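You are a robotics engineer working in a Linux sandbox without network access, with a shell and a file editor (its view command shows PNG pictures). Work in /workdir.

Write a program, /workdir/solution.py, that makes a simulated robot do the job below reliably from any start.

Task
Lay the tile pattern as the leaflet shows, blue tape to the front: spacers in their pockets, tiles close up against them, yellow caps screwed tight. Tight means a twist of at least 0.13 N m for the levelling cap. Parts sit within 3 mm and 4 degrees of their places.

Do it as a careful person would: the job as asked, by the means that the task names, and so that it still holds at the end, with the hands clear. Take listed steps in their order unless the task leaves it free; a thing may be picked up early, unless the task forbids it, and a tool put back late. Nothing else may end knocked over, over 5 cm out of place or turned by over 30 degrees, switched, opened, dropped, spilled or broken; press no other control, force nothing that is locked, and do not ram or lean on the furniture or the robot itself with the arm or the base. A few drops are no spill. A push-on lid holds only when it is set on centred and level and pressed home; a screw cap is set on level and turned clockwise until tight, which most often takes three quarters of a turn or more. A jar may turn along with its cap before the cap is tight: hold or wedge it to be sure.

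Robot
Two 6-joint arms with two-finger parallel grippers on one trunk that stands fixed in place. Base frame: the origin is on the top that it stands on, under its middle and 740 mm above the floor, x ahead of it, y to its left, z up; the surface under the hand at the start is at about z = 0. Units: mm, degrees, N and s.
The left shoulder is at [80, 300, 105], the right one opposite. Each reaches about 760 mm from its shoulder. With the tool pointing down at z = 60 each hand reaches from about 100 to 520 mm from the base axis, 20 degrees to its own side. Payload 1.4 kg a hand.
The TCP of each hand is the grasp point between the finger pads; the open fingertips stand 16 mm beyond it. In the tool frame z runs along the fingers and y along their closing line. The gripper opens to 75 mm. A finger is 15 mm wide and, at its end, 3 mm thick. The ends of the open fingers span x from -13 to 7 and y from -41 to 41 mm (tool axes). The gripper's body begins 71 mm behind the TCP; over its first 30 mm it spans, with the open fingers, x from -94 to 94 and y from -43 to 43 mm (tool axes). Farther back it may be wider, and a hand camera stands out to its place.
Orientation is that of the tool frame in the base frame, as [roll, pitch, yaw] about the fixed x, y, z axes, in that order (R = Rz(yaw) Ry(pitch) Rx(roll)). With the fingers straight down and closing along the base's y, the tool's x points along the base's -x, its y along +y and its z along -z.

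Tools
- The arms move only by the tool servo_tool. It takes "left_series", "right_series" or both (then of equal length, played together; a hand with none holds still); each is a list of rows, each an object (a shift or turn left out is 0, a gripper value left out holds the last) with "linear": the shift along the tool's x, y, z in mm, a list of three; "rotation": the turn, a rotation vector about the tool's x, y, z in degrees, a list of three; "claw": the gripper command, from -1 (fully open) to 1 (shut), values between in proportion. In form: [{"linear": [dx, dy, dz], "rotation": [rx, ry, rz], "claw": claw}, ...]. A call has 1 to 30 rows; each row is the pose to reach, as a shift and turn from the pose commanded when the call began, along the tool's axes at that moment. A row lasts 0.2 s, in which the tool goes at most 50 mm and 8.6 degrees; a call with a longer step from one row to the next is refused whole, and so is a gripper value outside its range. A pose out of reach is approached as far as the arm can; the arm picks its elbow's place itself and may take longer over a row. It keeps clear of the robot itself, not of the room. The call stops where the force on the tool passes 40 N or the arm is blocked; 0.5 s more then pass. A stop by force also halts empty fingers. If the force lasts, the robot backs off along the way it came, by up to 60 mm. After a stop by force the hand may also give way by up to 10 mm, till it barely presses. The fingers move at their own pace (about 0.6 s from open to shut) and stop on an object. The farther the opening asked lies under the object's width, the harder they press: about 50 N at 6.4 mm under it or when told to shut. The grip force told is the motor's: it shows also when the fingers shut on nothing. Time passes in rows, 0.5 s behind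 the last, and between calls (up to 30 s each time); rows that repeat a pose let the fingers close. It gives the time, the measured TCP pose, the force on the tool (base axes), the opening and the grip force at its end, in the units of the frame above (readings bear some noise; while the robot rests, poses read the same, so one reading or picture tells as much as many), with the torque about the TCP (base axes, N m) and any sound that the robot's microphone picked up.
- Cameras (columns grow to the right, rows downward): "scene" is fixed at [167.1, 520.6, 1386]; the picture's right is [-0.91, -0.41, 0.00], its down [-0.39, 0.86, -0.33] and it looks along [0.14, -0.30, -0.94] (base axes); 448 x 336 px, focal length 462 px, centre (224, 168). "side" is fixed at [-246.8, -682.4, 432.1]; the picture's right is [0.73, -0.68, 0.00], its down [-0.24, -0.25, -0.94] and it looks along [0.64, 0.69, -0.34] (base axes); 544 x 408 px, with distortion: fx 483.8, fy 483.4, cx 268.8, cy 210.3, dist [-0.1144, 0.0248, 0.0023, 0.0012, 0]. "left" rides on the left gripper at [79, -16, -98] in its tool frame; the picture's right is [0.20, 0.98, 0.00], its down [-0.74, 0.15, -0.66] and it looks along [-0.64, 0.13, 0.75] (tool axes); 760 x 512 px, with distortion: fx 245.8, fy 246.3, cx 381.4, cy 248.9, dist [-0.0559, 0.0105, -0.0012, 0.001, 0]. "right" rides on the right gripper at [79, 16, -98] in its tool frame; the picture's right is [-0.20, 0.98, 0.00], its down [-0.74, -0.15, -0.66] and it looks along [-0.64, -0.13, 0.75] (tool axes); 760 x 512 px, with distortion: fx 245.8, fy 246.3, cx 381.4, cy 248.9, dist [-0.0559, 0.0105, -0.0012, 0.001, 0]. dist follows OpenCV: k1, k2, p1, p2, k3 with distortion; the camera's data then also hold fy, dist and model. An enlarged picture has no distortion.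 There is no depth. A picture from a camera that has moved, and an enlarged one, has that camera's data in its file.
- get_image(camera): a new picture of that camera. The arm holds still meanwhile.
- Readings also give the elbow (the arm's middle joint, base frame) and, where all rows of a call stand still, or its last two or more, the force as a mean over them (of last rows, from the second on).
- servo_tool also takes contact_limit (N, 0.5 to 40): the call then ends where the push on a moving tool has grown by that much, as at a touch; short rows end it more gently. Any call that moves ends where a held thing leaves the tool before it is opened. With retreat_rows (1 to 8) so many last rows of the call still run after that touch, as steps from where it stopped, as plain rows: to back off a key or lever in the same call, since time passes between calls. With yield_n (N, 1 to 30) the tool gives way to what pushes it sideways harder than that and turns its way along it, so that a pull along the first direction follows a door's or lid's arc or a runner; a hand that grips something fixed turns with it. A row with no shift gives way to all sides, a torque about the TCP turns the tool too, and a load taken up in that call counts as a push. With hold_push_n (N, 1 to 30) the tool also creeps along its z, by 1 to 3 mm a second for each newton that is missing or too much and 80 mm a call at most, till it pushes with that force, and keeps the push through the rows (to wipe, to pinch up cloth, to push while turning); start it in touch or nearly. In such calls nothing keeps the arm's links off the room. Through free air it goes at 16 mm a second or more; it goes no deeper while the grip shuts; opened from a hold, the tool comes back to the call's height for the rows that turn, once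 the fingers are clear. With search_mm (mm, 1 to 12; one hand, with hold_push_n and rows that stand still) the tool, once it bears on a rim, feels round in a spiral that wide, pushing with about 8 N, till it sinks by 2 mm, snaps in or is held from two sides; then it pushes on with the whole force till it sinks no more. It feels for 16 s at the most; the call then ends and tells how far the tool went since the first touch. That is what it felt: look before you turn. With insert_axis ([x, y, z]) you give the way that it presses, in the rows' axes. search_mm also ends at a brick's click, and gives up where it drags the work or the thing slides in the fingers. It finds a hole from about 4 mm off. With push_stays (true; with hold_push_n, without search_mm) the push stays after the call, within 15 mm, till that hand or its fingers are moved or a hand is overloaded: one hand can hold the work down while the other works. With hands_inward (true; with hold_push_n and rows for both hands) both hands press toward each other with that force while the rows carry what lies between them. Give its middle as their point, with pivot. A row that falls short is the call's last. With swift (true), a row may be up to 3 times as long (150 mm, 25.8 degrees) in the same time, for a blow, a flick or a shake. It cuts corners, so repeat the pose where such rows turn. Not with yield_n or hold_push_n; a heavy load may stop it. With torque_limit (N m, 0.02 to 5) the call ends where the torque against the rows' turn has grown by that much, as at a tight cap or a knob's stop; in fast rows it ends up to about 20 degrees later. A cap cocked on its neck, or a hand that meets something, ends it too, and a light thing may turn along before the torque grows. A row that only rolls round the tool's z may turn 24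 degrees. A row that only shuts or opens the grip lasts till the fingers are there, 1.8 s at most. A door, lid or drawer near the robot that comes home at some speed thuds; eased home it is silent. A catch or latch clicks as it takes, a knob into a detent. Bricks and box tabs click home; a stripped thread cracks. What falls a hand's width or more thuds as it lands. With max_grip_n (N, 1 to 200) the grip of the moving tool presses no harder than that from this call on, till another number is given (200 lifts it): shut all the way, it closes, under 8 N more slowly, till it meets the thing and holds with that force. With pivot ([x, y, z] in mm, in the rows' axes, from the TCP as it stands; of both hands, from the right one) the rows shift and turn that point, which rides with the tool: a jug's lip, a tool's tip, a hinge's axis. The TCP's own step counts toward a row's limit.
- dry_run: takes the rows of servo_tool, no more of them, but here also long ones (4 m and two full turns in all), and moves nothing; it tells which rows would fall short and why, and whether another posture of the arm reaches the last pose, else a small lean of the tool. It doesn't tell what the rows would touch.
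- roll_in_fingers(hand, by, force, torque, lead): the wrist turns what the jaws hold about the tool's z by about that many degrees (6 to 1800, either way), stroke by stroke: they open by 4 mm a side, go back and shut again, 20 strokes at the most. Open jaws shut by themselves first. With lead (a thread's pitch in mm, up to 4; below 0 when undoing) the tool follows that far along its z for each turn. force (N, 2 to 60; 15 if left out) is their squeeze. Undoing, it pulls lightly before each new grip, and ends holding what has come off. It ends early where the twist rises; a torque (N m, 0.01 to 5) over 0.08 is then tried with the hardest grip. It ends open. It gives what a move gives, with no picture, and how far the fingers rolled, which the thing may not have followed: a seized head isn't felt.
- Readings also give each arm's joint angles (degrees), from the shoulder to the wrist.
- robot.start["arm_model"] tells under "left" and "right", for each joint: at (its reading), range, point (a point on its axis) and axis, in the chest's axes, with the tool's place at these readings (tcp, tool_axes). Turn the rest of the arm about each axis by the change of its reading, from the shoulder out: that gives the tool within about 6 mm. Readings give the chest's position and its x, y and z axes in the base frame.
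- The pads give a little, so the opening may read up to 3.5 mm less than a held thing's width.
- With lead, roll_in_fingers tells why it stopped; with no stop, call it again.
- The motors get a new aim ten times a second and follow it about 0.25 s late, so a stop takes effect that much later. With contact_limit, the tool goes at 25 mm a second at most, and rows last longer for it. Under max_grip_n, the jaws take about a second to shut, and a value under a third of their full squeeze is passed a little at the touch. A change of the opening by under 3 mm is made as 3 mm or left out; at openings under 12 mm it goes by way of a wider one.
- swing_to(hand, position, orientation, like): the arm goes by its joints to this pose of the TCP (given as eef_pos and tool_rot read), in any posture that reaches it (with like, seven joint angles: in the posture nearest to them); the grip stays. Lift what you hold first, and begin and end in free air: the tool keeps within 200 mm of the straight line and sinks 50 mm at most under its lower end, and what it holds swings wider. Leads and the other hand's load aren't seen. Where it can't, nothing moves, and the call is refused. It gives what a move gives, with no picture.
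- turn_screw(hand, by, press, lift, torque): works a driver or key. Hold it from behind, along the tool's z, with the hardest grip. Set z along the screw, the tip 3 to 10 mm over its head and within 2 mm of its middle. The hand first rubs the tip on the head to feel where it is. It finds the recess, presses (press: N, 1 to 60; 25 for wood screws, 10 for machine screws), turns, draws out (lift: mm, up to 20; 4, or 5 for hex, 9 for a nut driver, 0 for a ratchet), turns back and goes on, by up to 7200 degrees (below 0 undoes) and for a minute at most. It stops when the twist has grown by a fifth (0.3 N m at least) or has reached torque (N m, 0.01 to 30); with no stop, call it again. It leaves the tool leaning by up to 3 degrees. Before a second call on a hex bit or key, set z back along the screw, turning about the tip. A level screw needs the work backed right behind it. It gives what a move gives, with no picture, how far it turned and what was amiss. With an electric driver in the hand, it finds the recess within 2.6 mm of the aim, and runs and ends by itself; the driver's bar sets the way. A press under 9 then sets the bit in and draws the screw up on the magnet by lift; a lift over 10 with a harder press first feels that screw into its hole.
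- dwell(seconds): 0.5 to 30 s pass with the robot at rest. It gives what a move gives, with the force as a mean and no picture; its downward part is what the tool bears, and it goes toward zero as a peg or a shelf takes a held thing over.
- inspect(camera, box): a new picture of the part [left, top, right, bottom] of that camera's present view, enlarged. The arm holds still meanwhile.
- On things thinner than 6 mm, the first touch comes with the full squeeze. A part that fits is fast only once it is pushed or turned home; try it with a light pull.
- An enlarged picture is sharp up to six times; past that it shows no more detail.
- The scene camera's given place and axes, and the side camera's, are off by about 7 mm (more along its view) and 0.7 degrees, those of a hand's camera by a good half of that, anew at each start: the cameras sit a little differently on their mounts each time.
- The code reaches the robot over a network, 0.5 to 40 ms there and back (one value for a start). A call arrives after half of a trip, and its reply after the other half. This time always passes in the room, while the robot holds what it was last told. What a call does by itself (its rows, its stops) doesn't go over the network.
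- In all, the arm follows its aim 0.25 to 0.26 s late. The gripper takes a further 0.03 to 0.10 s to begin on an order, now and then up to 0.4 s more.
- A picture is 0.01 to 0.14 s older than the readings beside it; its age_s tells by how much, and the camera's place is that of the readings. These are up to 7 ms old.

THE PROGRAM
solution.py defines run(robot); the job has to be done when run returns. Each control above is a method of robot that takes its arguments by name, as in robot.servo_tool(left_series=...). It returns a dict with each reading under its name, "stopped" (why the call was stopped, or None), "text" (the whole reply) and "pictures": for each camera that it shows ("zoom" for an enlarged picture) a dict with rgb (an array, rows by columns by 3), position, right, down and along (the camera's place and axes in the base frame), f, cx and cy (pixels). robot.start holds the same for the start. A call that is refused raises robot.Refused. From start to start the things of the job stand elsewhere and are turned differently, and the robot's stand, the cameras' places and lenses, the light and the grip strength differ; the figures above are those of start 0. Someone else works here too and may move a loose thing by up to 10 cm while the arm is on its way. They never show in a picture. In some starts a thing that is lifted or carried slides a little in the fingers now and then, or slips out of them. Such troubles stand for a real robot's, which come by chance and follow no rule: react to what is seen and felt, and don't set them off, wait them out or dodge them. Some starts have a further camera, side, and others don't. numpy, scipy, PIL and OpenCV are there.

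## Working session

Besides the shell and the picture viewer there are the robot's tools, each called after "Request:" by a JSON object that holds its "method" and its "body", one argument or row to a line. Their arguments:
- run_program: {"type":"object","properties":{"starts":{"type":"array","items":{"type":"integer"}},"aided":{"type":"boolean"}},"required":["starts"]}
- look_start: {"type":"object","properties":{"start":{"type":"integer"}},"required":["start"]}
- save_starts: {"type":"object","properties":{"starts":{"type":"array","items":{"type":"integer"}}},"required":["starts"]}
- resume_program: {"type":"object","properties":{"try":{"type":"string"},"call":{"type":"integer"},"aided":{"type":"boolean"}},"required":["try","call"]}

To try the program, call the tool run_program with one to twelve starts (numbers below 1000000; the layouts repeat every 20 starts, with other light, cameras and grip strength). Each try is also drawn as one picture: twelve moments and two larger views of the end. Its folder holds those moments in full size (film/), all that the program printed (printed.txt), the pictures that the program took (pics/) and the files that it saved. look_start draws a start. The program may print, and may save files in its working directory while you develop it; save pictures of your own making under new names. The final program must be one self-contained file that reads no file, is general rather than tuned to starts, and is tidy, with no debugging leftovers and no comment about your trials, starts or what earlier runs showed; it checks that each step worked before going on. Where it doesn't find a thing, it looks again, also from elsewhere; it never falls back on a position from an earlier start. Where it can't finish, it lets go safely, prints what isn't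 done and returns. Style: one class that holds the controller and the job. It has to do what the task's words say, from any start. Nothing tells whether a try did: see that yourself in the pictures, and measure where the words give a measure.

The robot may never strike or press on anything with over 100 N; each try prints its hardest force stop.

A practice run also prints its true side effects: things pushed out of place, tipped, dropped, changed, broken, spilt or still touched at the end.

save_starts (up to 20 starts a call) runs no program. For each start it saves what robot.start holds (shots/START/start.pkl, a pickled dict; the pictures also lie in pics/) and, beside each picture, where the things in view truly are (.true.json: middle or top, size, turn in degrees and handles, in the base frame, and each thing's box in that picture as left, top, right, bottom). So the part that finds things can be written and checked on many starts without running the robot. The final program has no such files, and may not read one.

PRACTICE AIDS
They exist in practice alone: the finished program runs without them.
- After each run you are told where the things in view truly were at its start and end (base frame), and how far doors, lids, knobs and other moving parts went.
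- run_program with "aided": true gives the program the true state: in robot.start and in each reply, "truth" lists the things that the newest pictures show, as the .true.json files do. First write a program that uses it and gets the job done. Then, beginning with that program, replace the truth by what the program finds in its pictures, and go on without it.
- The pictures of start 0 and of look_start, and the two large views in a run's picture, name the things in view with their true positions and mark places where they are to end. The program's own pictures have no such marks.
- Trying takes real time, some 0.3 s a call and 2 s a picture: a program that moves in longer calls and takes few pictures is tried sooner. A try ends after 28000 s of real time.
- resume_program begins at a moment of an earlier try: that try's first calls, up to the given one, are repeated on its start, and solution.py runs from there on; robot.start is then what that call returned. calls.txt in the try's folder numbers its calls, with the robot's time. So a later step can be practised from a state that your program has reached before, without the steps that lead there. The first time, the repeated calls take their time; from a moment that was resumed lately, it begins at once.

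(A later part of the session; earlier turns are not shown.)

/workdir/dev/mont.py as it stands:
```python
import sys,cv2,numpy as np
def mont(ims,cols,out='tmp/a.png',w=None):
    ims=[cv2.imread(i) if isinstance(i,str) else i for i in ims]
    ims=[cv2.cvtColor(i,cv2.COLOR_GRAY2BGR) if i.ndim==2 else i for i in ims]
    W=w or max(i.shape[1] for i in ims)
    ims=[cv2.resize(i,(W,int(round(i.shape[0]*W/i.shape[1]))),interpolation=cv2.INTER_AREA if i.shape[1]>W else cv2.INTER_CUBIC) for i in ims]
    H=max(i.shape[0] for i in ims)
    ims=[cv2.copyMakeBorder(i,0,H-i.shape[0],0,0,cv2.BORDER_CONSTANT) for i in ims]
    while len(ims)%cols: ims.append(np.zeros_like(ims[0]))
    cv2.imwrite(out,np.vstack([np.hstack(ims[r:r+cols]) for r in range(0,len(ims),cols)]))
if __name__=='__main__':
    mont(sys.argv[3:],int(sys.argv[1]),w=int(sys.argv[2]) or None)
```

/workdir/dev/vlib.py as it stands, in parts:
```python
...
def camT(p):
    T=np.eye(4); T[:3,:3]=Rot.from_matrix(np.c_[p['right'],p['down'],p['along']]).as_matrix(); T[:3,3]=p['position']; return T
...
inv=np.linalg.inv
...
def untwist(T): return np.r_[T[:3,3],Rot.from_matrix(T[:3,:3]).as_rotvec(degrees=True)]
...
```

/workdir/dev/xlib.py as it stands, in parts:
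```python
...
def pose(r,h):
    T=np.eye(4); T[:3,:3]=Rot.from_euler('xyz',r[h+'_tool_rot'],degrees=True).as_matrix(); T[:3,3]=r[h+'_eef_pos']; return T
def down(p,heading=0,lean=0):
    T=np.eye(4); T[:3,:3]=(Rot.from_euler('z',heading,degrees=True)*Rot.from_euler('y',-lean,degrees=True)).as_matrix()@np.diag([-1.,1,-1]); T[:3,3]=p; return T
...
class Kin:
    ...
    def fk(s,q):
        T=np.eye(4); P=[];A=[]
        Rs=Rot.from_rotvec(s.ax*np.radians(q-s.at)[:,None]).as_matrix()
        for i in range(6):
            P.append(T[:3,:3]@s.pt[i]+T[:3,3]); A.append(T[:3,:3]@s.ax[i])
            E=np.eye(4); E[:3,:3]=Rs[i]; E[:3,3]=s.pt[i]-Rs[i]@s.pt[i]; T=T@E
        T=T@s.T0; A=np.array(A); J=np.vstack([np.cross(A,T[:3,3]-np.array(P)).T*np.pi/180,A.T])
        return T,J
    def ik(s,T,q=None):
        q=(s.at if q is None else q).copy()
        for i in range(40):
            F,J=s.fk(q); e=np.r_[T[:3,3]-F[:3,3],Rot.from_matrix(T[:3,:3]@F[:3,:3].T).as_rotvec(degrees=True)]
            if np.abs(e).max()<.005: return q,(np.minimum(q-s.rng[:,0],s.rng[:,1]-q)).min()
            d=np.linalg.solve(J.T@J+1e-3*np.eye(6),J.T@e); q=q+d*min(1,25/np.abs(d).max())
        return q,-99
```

View /workdir/tmp/a.png

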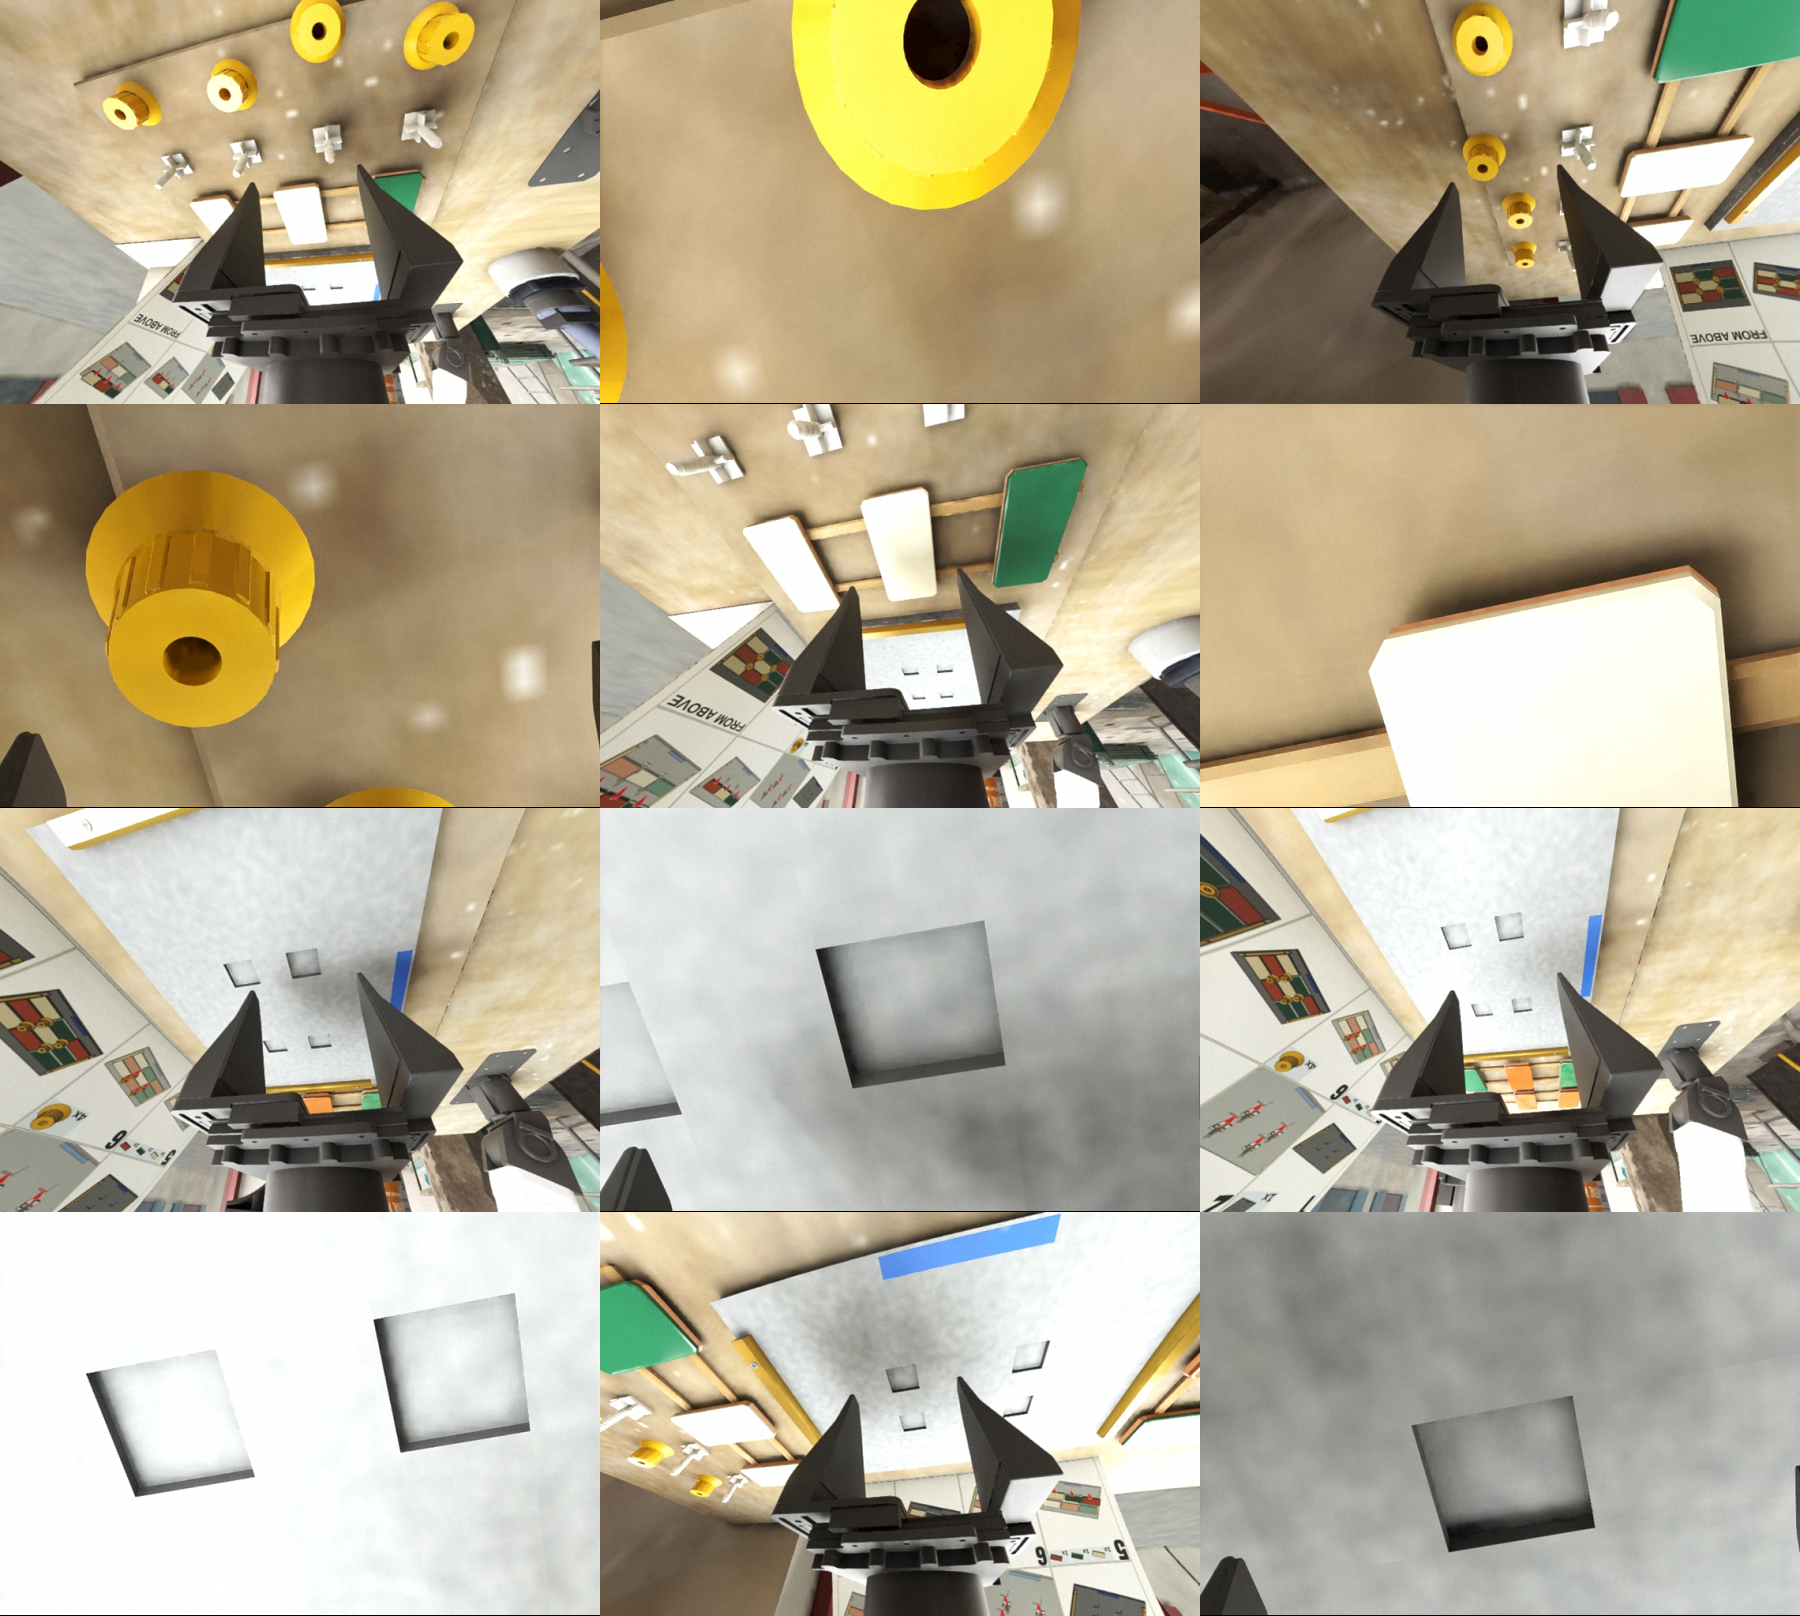

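```bash
cd /workdir; cat > dev/t.py <<'E'
from vlib import *
t=json.load(open(glob.glob('shots/0/pics/*scene.true.json')[0]))
print(t if isinstance(t,dict) and len(str(t))<600 else str(t)[:900])
s=pickle.load(open('shots/0/start.pkl','rb')); K={h:Kin(s,h) for h in('left','right')}
# max TCP reach vs relative heading, z, lean
for lean in(-5,0,5,10,15,20):
  for z in(40,70,100,130):
    row=[]
    for rel in(0,30,60,90,110):
        best=0;low=None
        for r in range(100,700,10):
            T=down([60+r,-300,z],rel,0); T[:3,:3]=Rot.from_euler('y',-lean,degrees=True).as_matrix()@T[:3,:3]
            q0=K['right'].at.copy(); q0[5]=-rel
            q,m=K['right'].ik(T,q0)
            if m>1: best=r; low=low or r
        row.append((low,best))
    print(lean,z,row)
E
python3 dev/t.py
```

```text
{'time_s': 0.0, 'things': [{'name': 'backer board', 'centre': [370.0, 40.0, 23.0], 'size': [336.0, 230.0, 22.0], 'yaw': -90.0, 'tilt': 0, 'foot_top_z': [12.0, 34.0], 'box': [184, 94, 288, 213]}, {'name': 'glazed tile', 'centre': [370.0, 425.0, 23.0], 'size': [100.0, 50.0, 9.0], 'yaw': -90.0, 'tilt': 0, 'foot_top_z': [18.0, 27.0], 'box': [166, 244, 195, 282]}, {'name': 'glazed tile', 'centre': [265.0, 295.0, 23.0], 'size': [100.0, 50.0, 9.0], 'yaw': -90.0, 'tilt': 0, 'foot_top_z': [18.0, 27.0], 'box': [217, 224, 240, 256]}, {'name': 'glazed tile', 'centre': [370.0, -215.0, 23.0], 'size': [100.0, 50.0, 9.0], 'yaw': -90.0, 'tilt': 0, 'foot_top_z': [18.0, 27.0], 'box': [253, 71, 278, 101]}, {'name': 'glazed tile', 'centre': [475.0, 295.0, 23.0], 'size': [100.0, 50.0, 9.0], 'yaw': -90.0, 'tilt': 0, 'foot_top_z': [18.0, 27.0], 'box': [154, 208, 170, 227]}, {'name': 'glazed tile', 'centre': [47
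-5 40 [(100, 420), (100, 430), (100, 440), (100, 460), (100, 480)]
-5 70 [(100, 400), (100, 400), (100, 420), (100, 440), (100, 450)]
-5 100 [(100, 370), (100, 370), (100, 390), (100, 400), (100, 420)]
-5 130 [(100, 320), (100, 330), (110, 340), (130, 360), (150, 370)]
0 40 [(100, 450), (100, 460), (100, 470), (100, 490), (100, 510)]
0 70 [(100, 430), (100, 440), (100, 450), (100, 470), (100, 490)]
0 100 [(100, 400), (100, 410), (100, 420), (100, 450), (100, 460)]
0 130 [(100, 370), (100, 370), (100, 390), (120, 410), (130, 420)]
5 40 [(100, 480), (100, 480), (100, 500), (100, 520), (100, 530)]
5 70 [(100, 460), (100, 460), (100, 480), (100, 500), (100, 520)]
5 100 [(100, 440), (100, 440), (100, 460), (100, 480), (100, 500)]
5 130 [(100, 410), (100, 410), (100, 430), (100, 450), (120, 470)]
10 40 [(100, 500), (100, 500), (100, 520), (100, 540), (100, 560)]
10 70 [(100, 480), (100, 490), (100, 510), (100, 530), (100, 550)]
10 100 [(100, 470), (100, 470), (100, 490), (100, 510), (100, 530)]
10 130 [(100, 440), (100, 450), (100, 470), (100, 490), (110, 510)]
15 40 [(100, 520), (100, 520), (100, 540), (100, 560), (100, 580)]
15 70 [(100, 510), (100, 510), (100, 530), (100, 550), (100, 570)]
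15 100 [(100, 490), (100, 500), (100, 520), (100, 540), (100, 560)]
15 130 [(100, 470), (100, 480), (100, 500), (100, 520), (110, 540)]
20 40 [(100, 540), (100, 550), (100, 560), (100, 590), (100, 600)]
20 70 [(100, 530), (100, 540), (100, 550), (100, 570), (100, 590)]
20 100 [(100, 520), (100, 520), (100, 540), (100, 560), (100, 580)]
20 130 [(100, 500), (100, 500), (100, 520), (100, 550), (110, 560)]
```

View /workdir/tmp/scenes1.png

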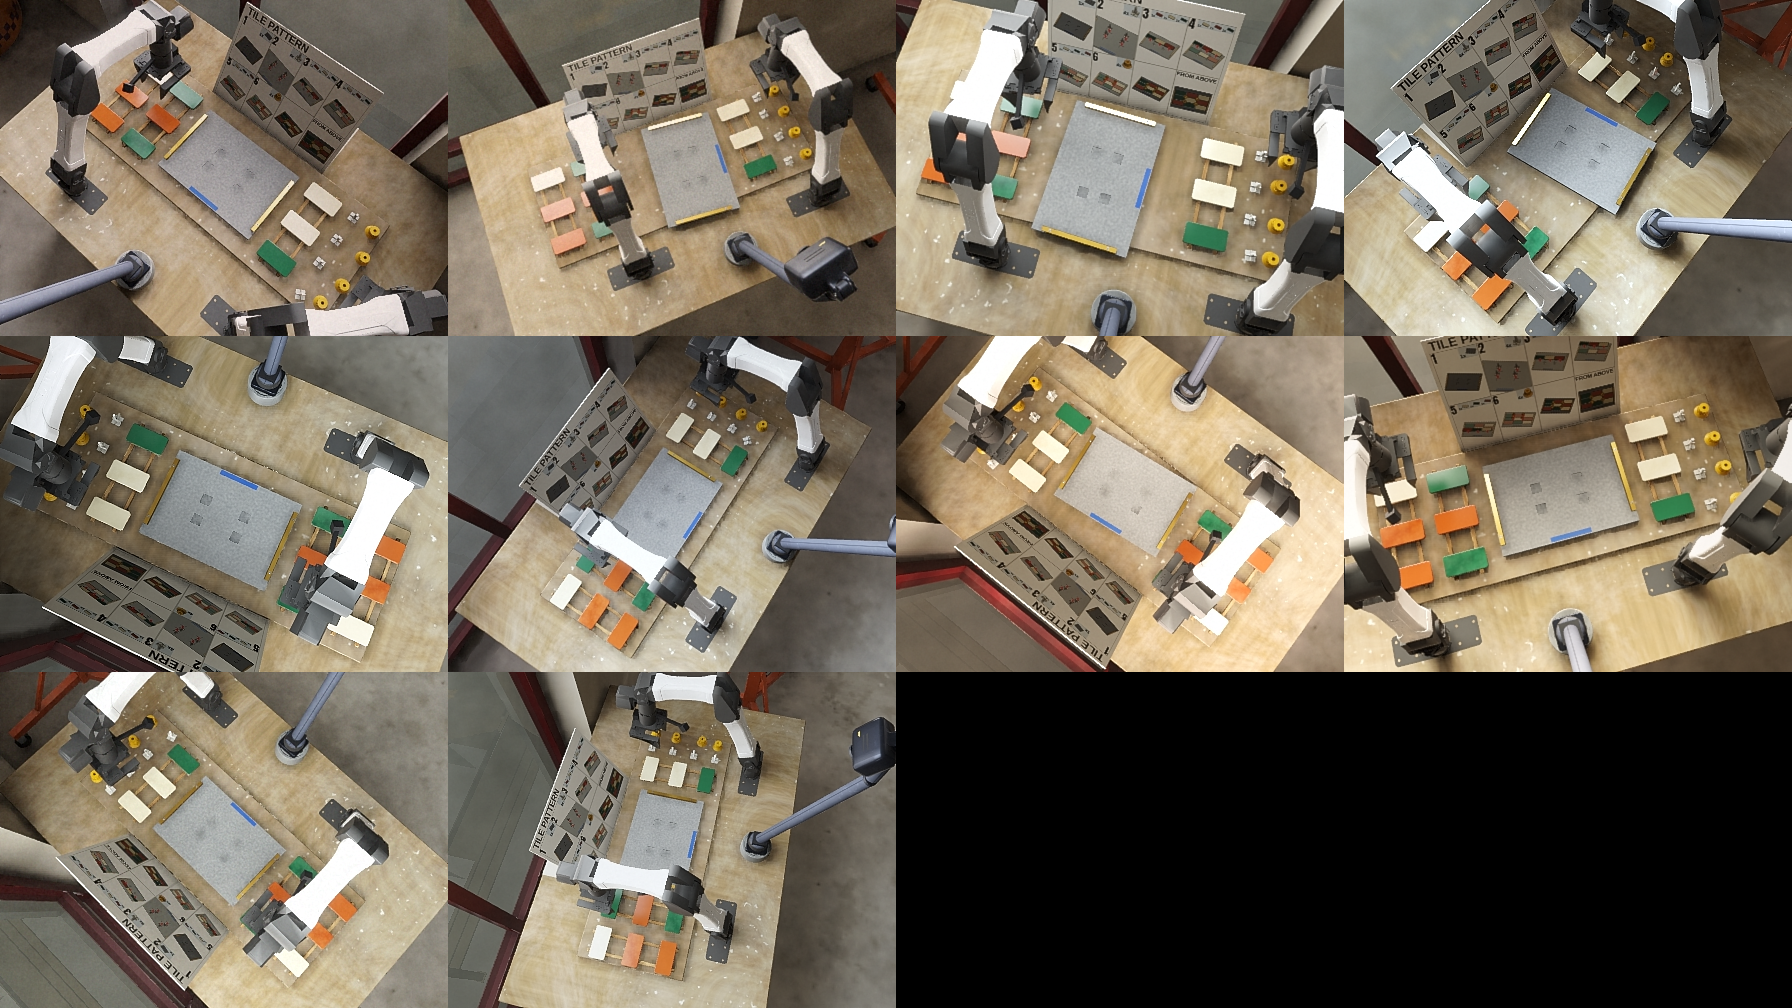

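```bash
cd /workdir
python3 - <<'E'
import cv2,numpy as np
a=cv2.imread('runs/004_start0/pics/041_zoom.png'); b=cv2.imread('runs/004_start0/pics/010_zoom.png'); c=cv2.imread('runs/004_start0/pics/030_zoom.png')
cv2.imwrite('tmp/a.png',np.vstack([np.hstack([cv2.resize(a[190:340,520:720],(800,600),interpolation=cv2.INTER_CUBIC),cv2.resize(a[260:410,190:390],(800,600),interpolation=cv2.INTER_CUBIC)]),np.hstack([cv2.resize(b,(800,538)),cv2.resize(c,(800,538))])]))
E
```

```text
(no output)
```

View /workdir/tmp/a.png

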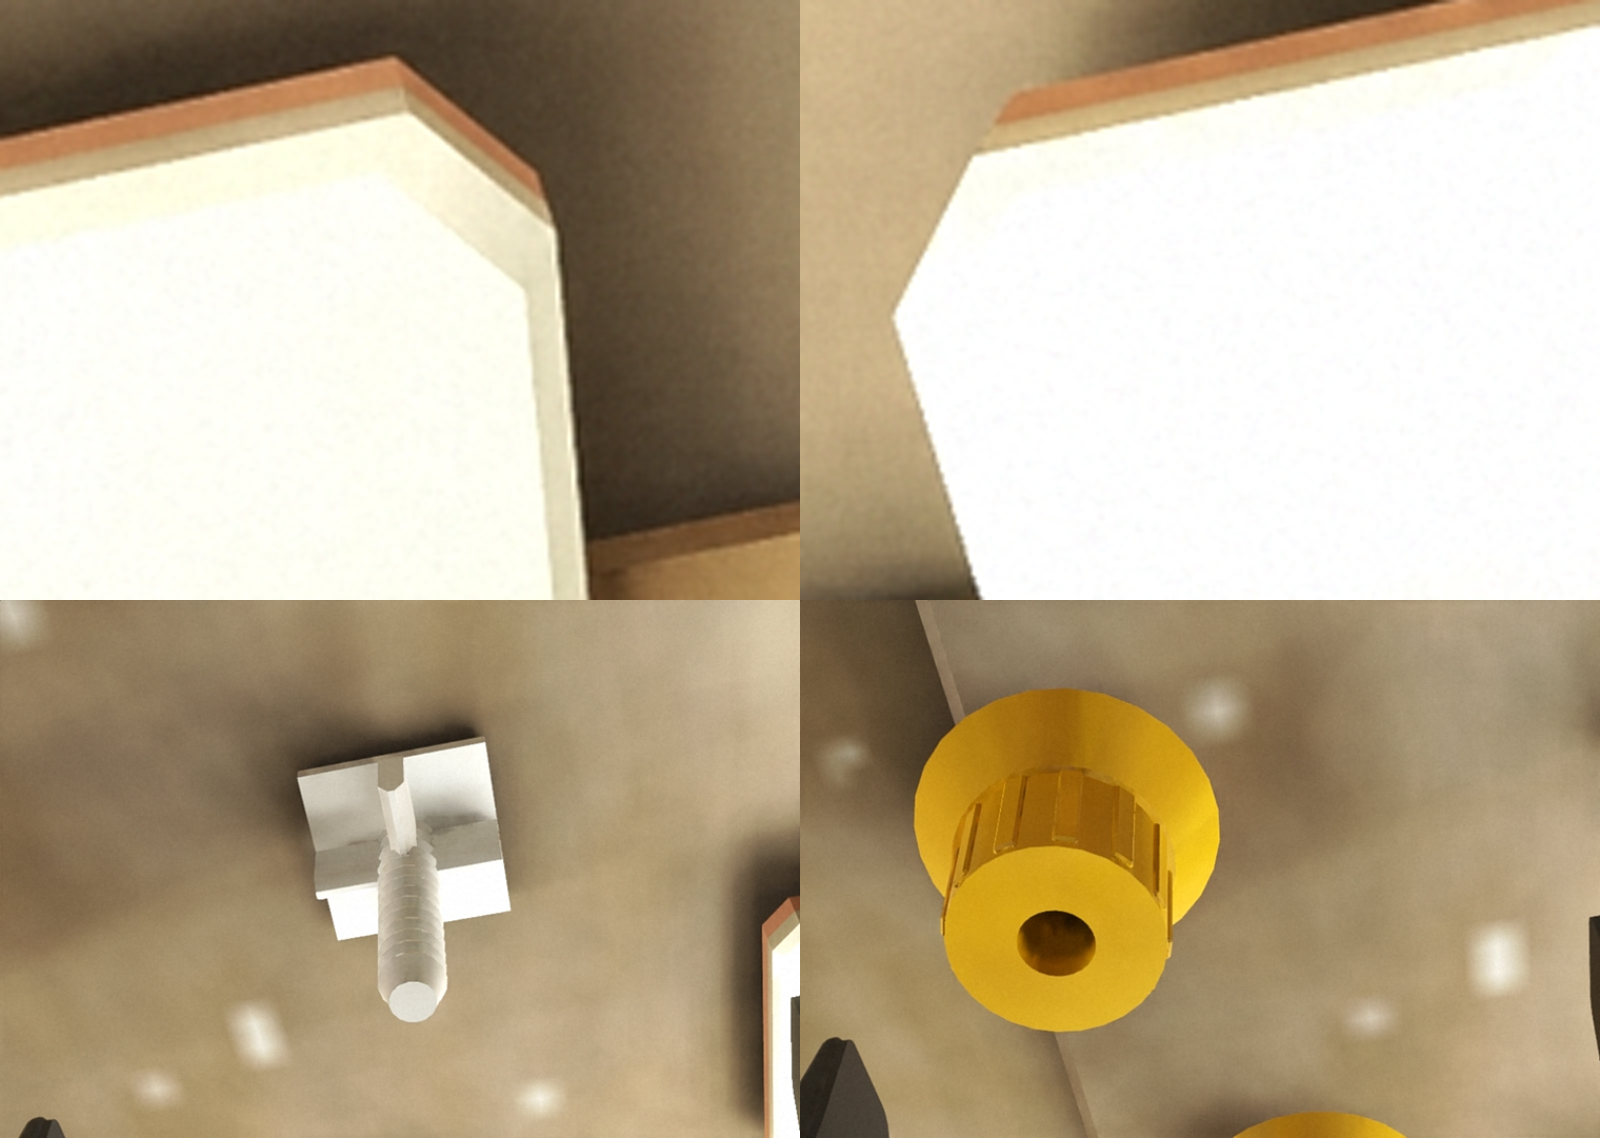

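```bash
cd /workdir; ls runs/006_start0 | head; cat > dev/t.py <<'E'
from vlib import *
t=json.load(open(glob.glob('shots/0/pics/*scene.true.json')[0])); print(set(x['name'] for x in t['things']))
for st in (0,5,14):
  L=pickle.load(open(f'runs/006_start{st}/log.pkl','rb')); s=pickle.load(open(f'shots/{st}/start.pkl','rb'))
  for h in('right','left'):
    K=Kin(s,h); A=[];B=[];C=[]
    for e in L:
        if e['kind']=='pic' and e['cam']==h and e['tag']=='board':
            q=np.array(e['r'][h+'_joint angles'])[K.idx]; F=K.fk(q)[0]; P=pose(e['r'],h); Cm=camT(e['p'])
            A.append(untwist(inv(F)@P)); B.append(untwist(inv(F)@Cm)); C.append(untwist(inv(P)@Cm))
    print(st,h,'fk->tcp',np.mean(A,0),np.std(A,0),'\n   fk->cam',np.std(B,0),'tcp->cam',np.std(C,0))
    # sag regression
    X=[];Y=[];qp=None
    for e in L:
        if e['kind']=='servo' and e['h']==h:
            qm=K.ik(pose(e['r'],h),np.array(e['r'][h+'_joint angles'])[K.idx])[0]; qc=K.ik(e['cmd'],qm)[0]
            if qp is not None: X.append((qm,qm-qp,K.fk(qm)[1][2])); Y.append(qc-qm)
            qp=qm
    X=np.array(X);Y=np.array(Y)
    for j in range(6):
        m=np.abs(X[:,1,j])>.4; M=np.c_[np.sign(X[m,1,j]),X[m,2,j],np.ones(m.sum())]
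        c=np.linalg.solve(M.T@M+1e-3*np.eye(3),M.T@Y[m,j]); print('    j',j+1,c,'rms %.2f'%np.std(Y[m,j]-M@c),m.sum(),end=';')
        if j%3==2: print()
print(e['r']['text'])
print(e['r'][h+'_eef_pos'],L[-3]['p']['position'] if 'p' in L[-3] else '',[x for x in L if x['kind']=='pic'][0]['p']['right'])
E
python3 dev/t.py
```

```text
calls.txt
film
film.png
pics
printed.txt
solution.py
{'levelling cap', 'glazed tile', 'backer board', 'levelling spacer'}Traceback (most recent call last):
  File "/workdir/dev/t.py", line 4, in <module>
    L=pickle.load(open(f'runs/006_start{st}/log.pkl','rb')); s=pickle.load(open(f'shots/{st}/start.pkl','rb'))
                  ~~~~^^^^^^^^^^^^^^^^^^^^^^^^^^^^^^^^^^^^
FileNotFoundError: [Errno 2] No such file or directory: 'runs/006_start0/log.pkl'
```

```bash
cd /workdir; python3 - <<'E'
import cv2,numpy as np,glob
fs=['runs/006_start0/pics/079_zoom.png','runs/006_start0/pics/168_zoom.png','runs/006_start0/pics/085_zoom.png','runs/006_start0/pics/089_zoom.png']
import sys; sys.path.insert(0,'dev')
from mont import mont
mont(fs,2)
E
cat runs/006_start0/pics/079_zoom.json; cat runs/006_start0/pics/078_right.json; cat shots/0/pics/*scene.json; cat runs/006_start0/calls.txt | sed -n 1,12p | cut -c1-250
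```

```text
{"position": [311.8, -150.0, 189.0], "right": [-0.9791, 0.2036, -0.0031], "down": [0.1511, 0.7367, 0.6592], "along": [0.1365, 0.6449, -0.752], "f": 918.9, "cx": 366.6, "cy": 355.6, "age_s": 0.027}{"position": [311.8, -150.0, 189.0], "right": [-0.9791, 0.2036, -0.0031], "down": [0.1511, 0.7367, 0.6592], "along": [0.1365, 0.6449, -0.752], "f": 245.8, "cx": 381.4, "cy": 248.9, "fy": 246.3, "dist": [-0.0559, 0.0105, -0.0012, 0.001, 0], "model": "radial", "age_s": 0.03}{"position": [167.1, 520.6, 1386.0], "right": [-0.91, -0.4146, 0.0], "down": [-0.3917, 0.8597, -0.328], "along": [0.136, -0.2985, -0.9447], "f": 461.6, "cx": 224.0, "cy": 168.0, "age_s": 0.024}1 1.8 s servo_tool
2 4.1 s servo_tool
3 4.1 s get_image
4 9.5 s servo_tool
5 9.5 s get_image
6 15.2 s servo_tool
7 15.2 s get_image
8 19.8 s servo_tool
9 19.8 s get_image
10 20.9 s servo_tool
11 21.0 s get_image
12 21.9 s servo_tool
```

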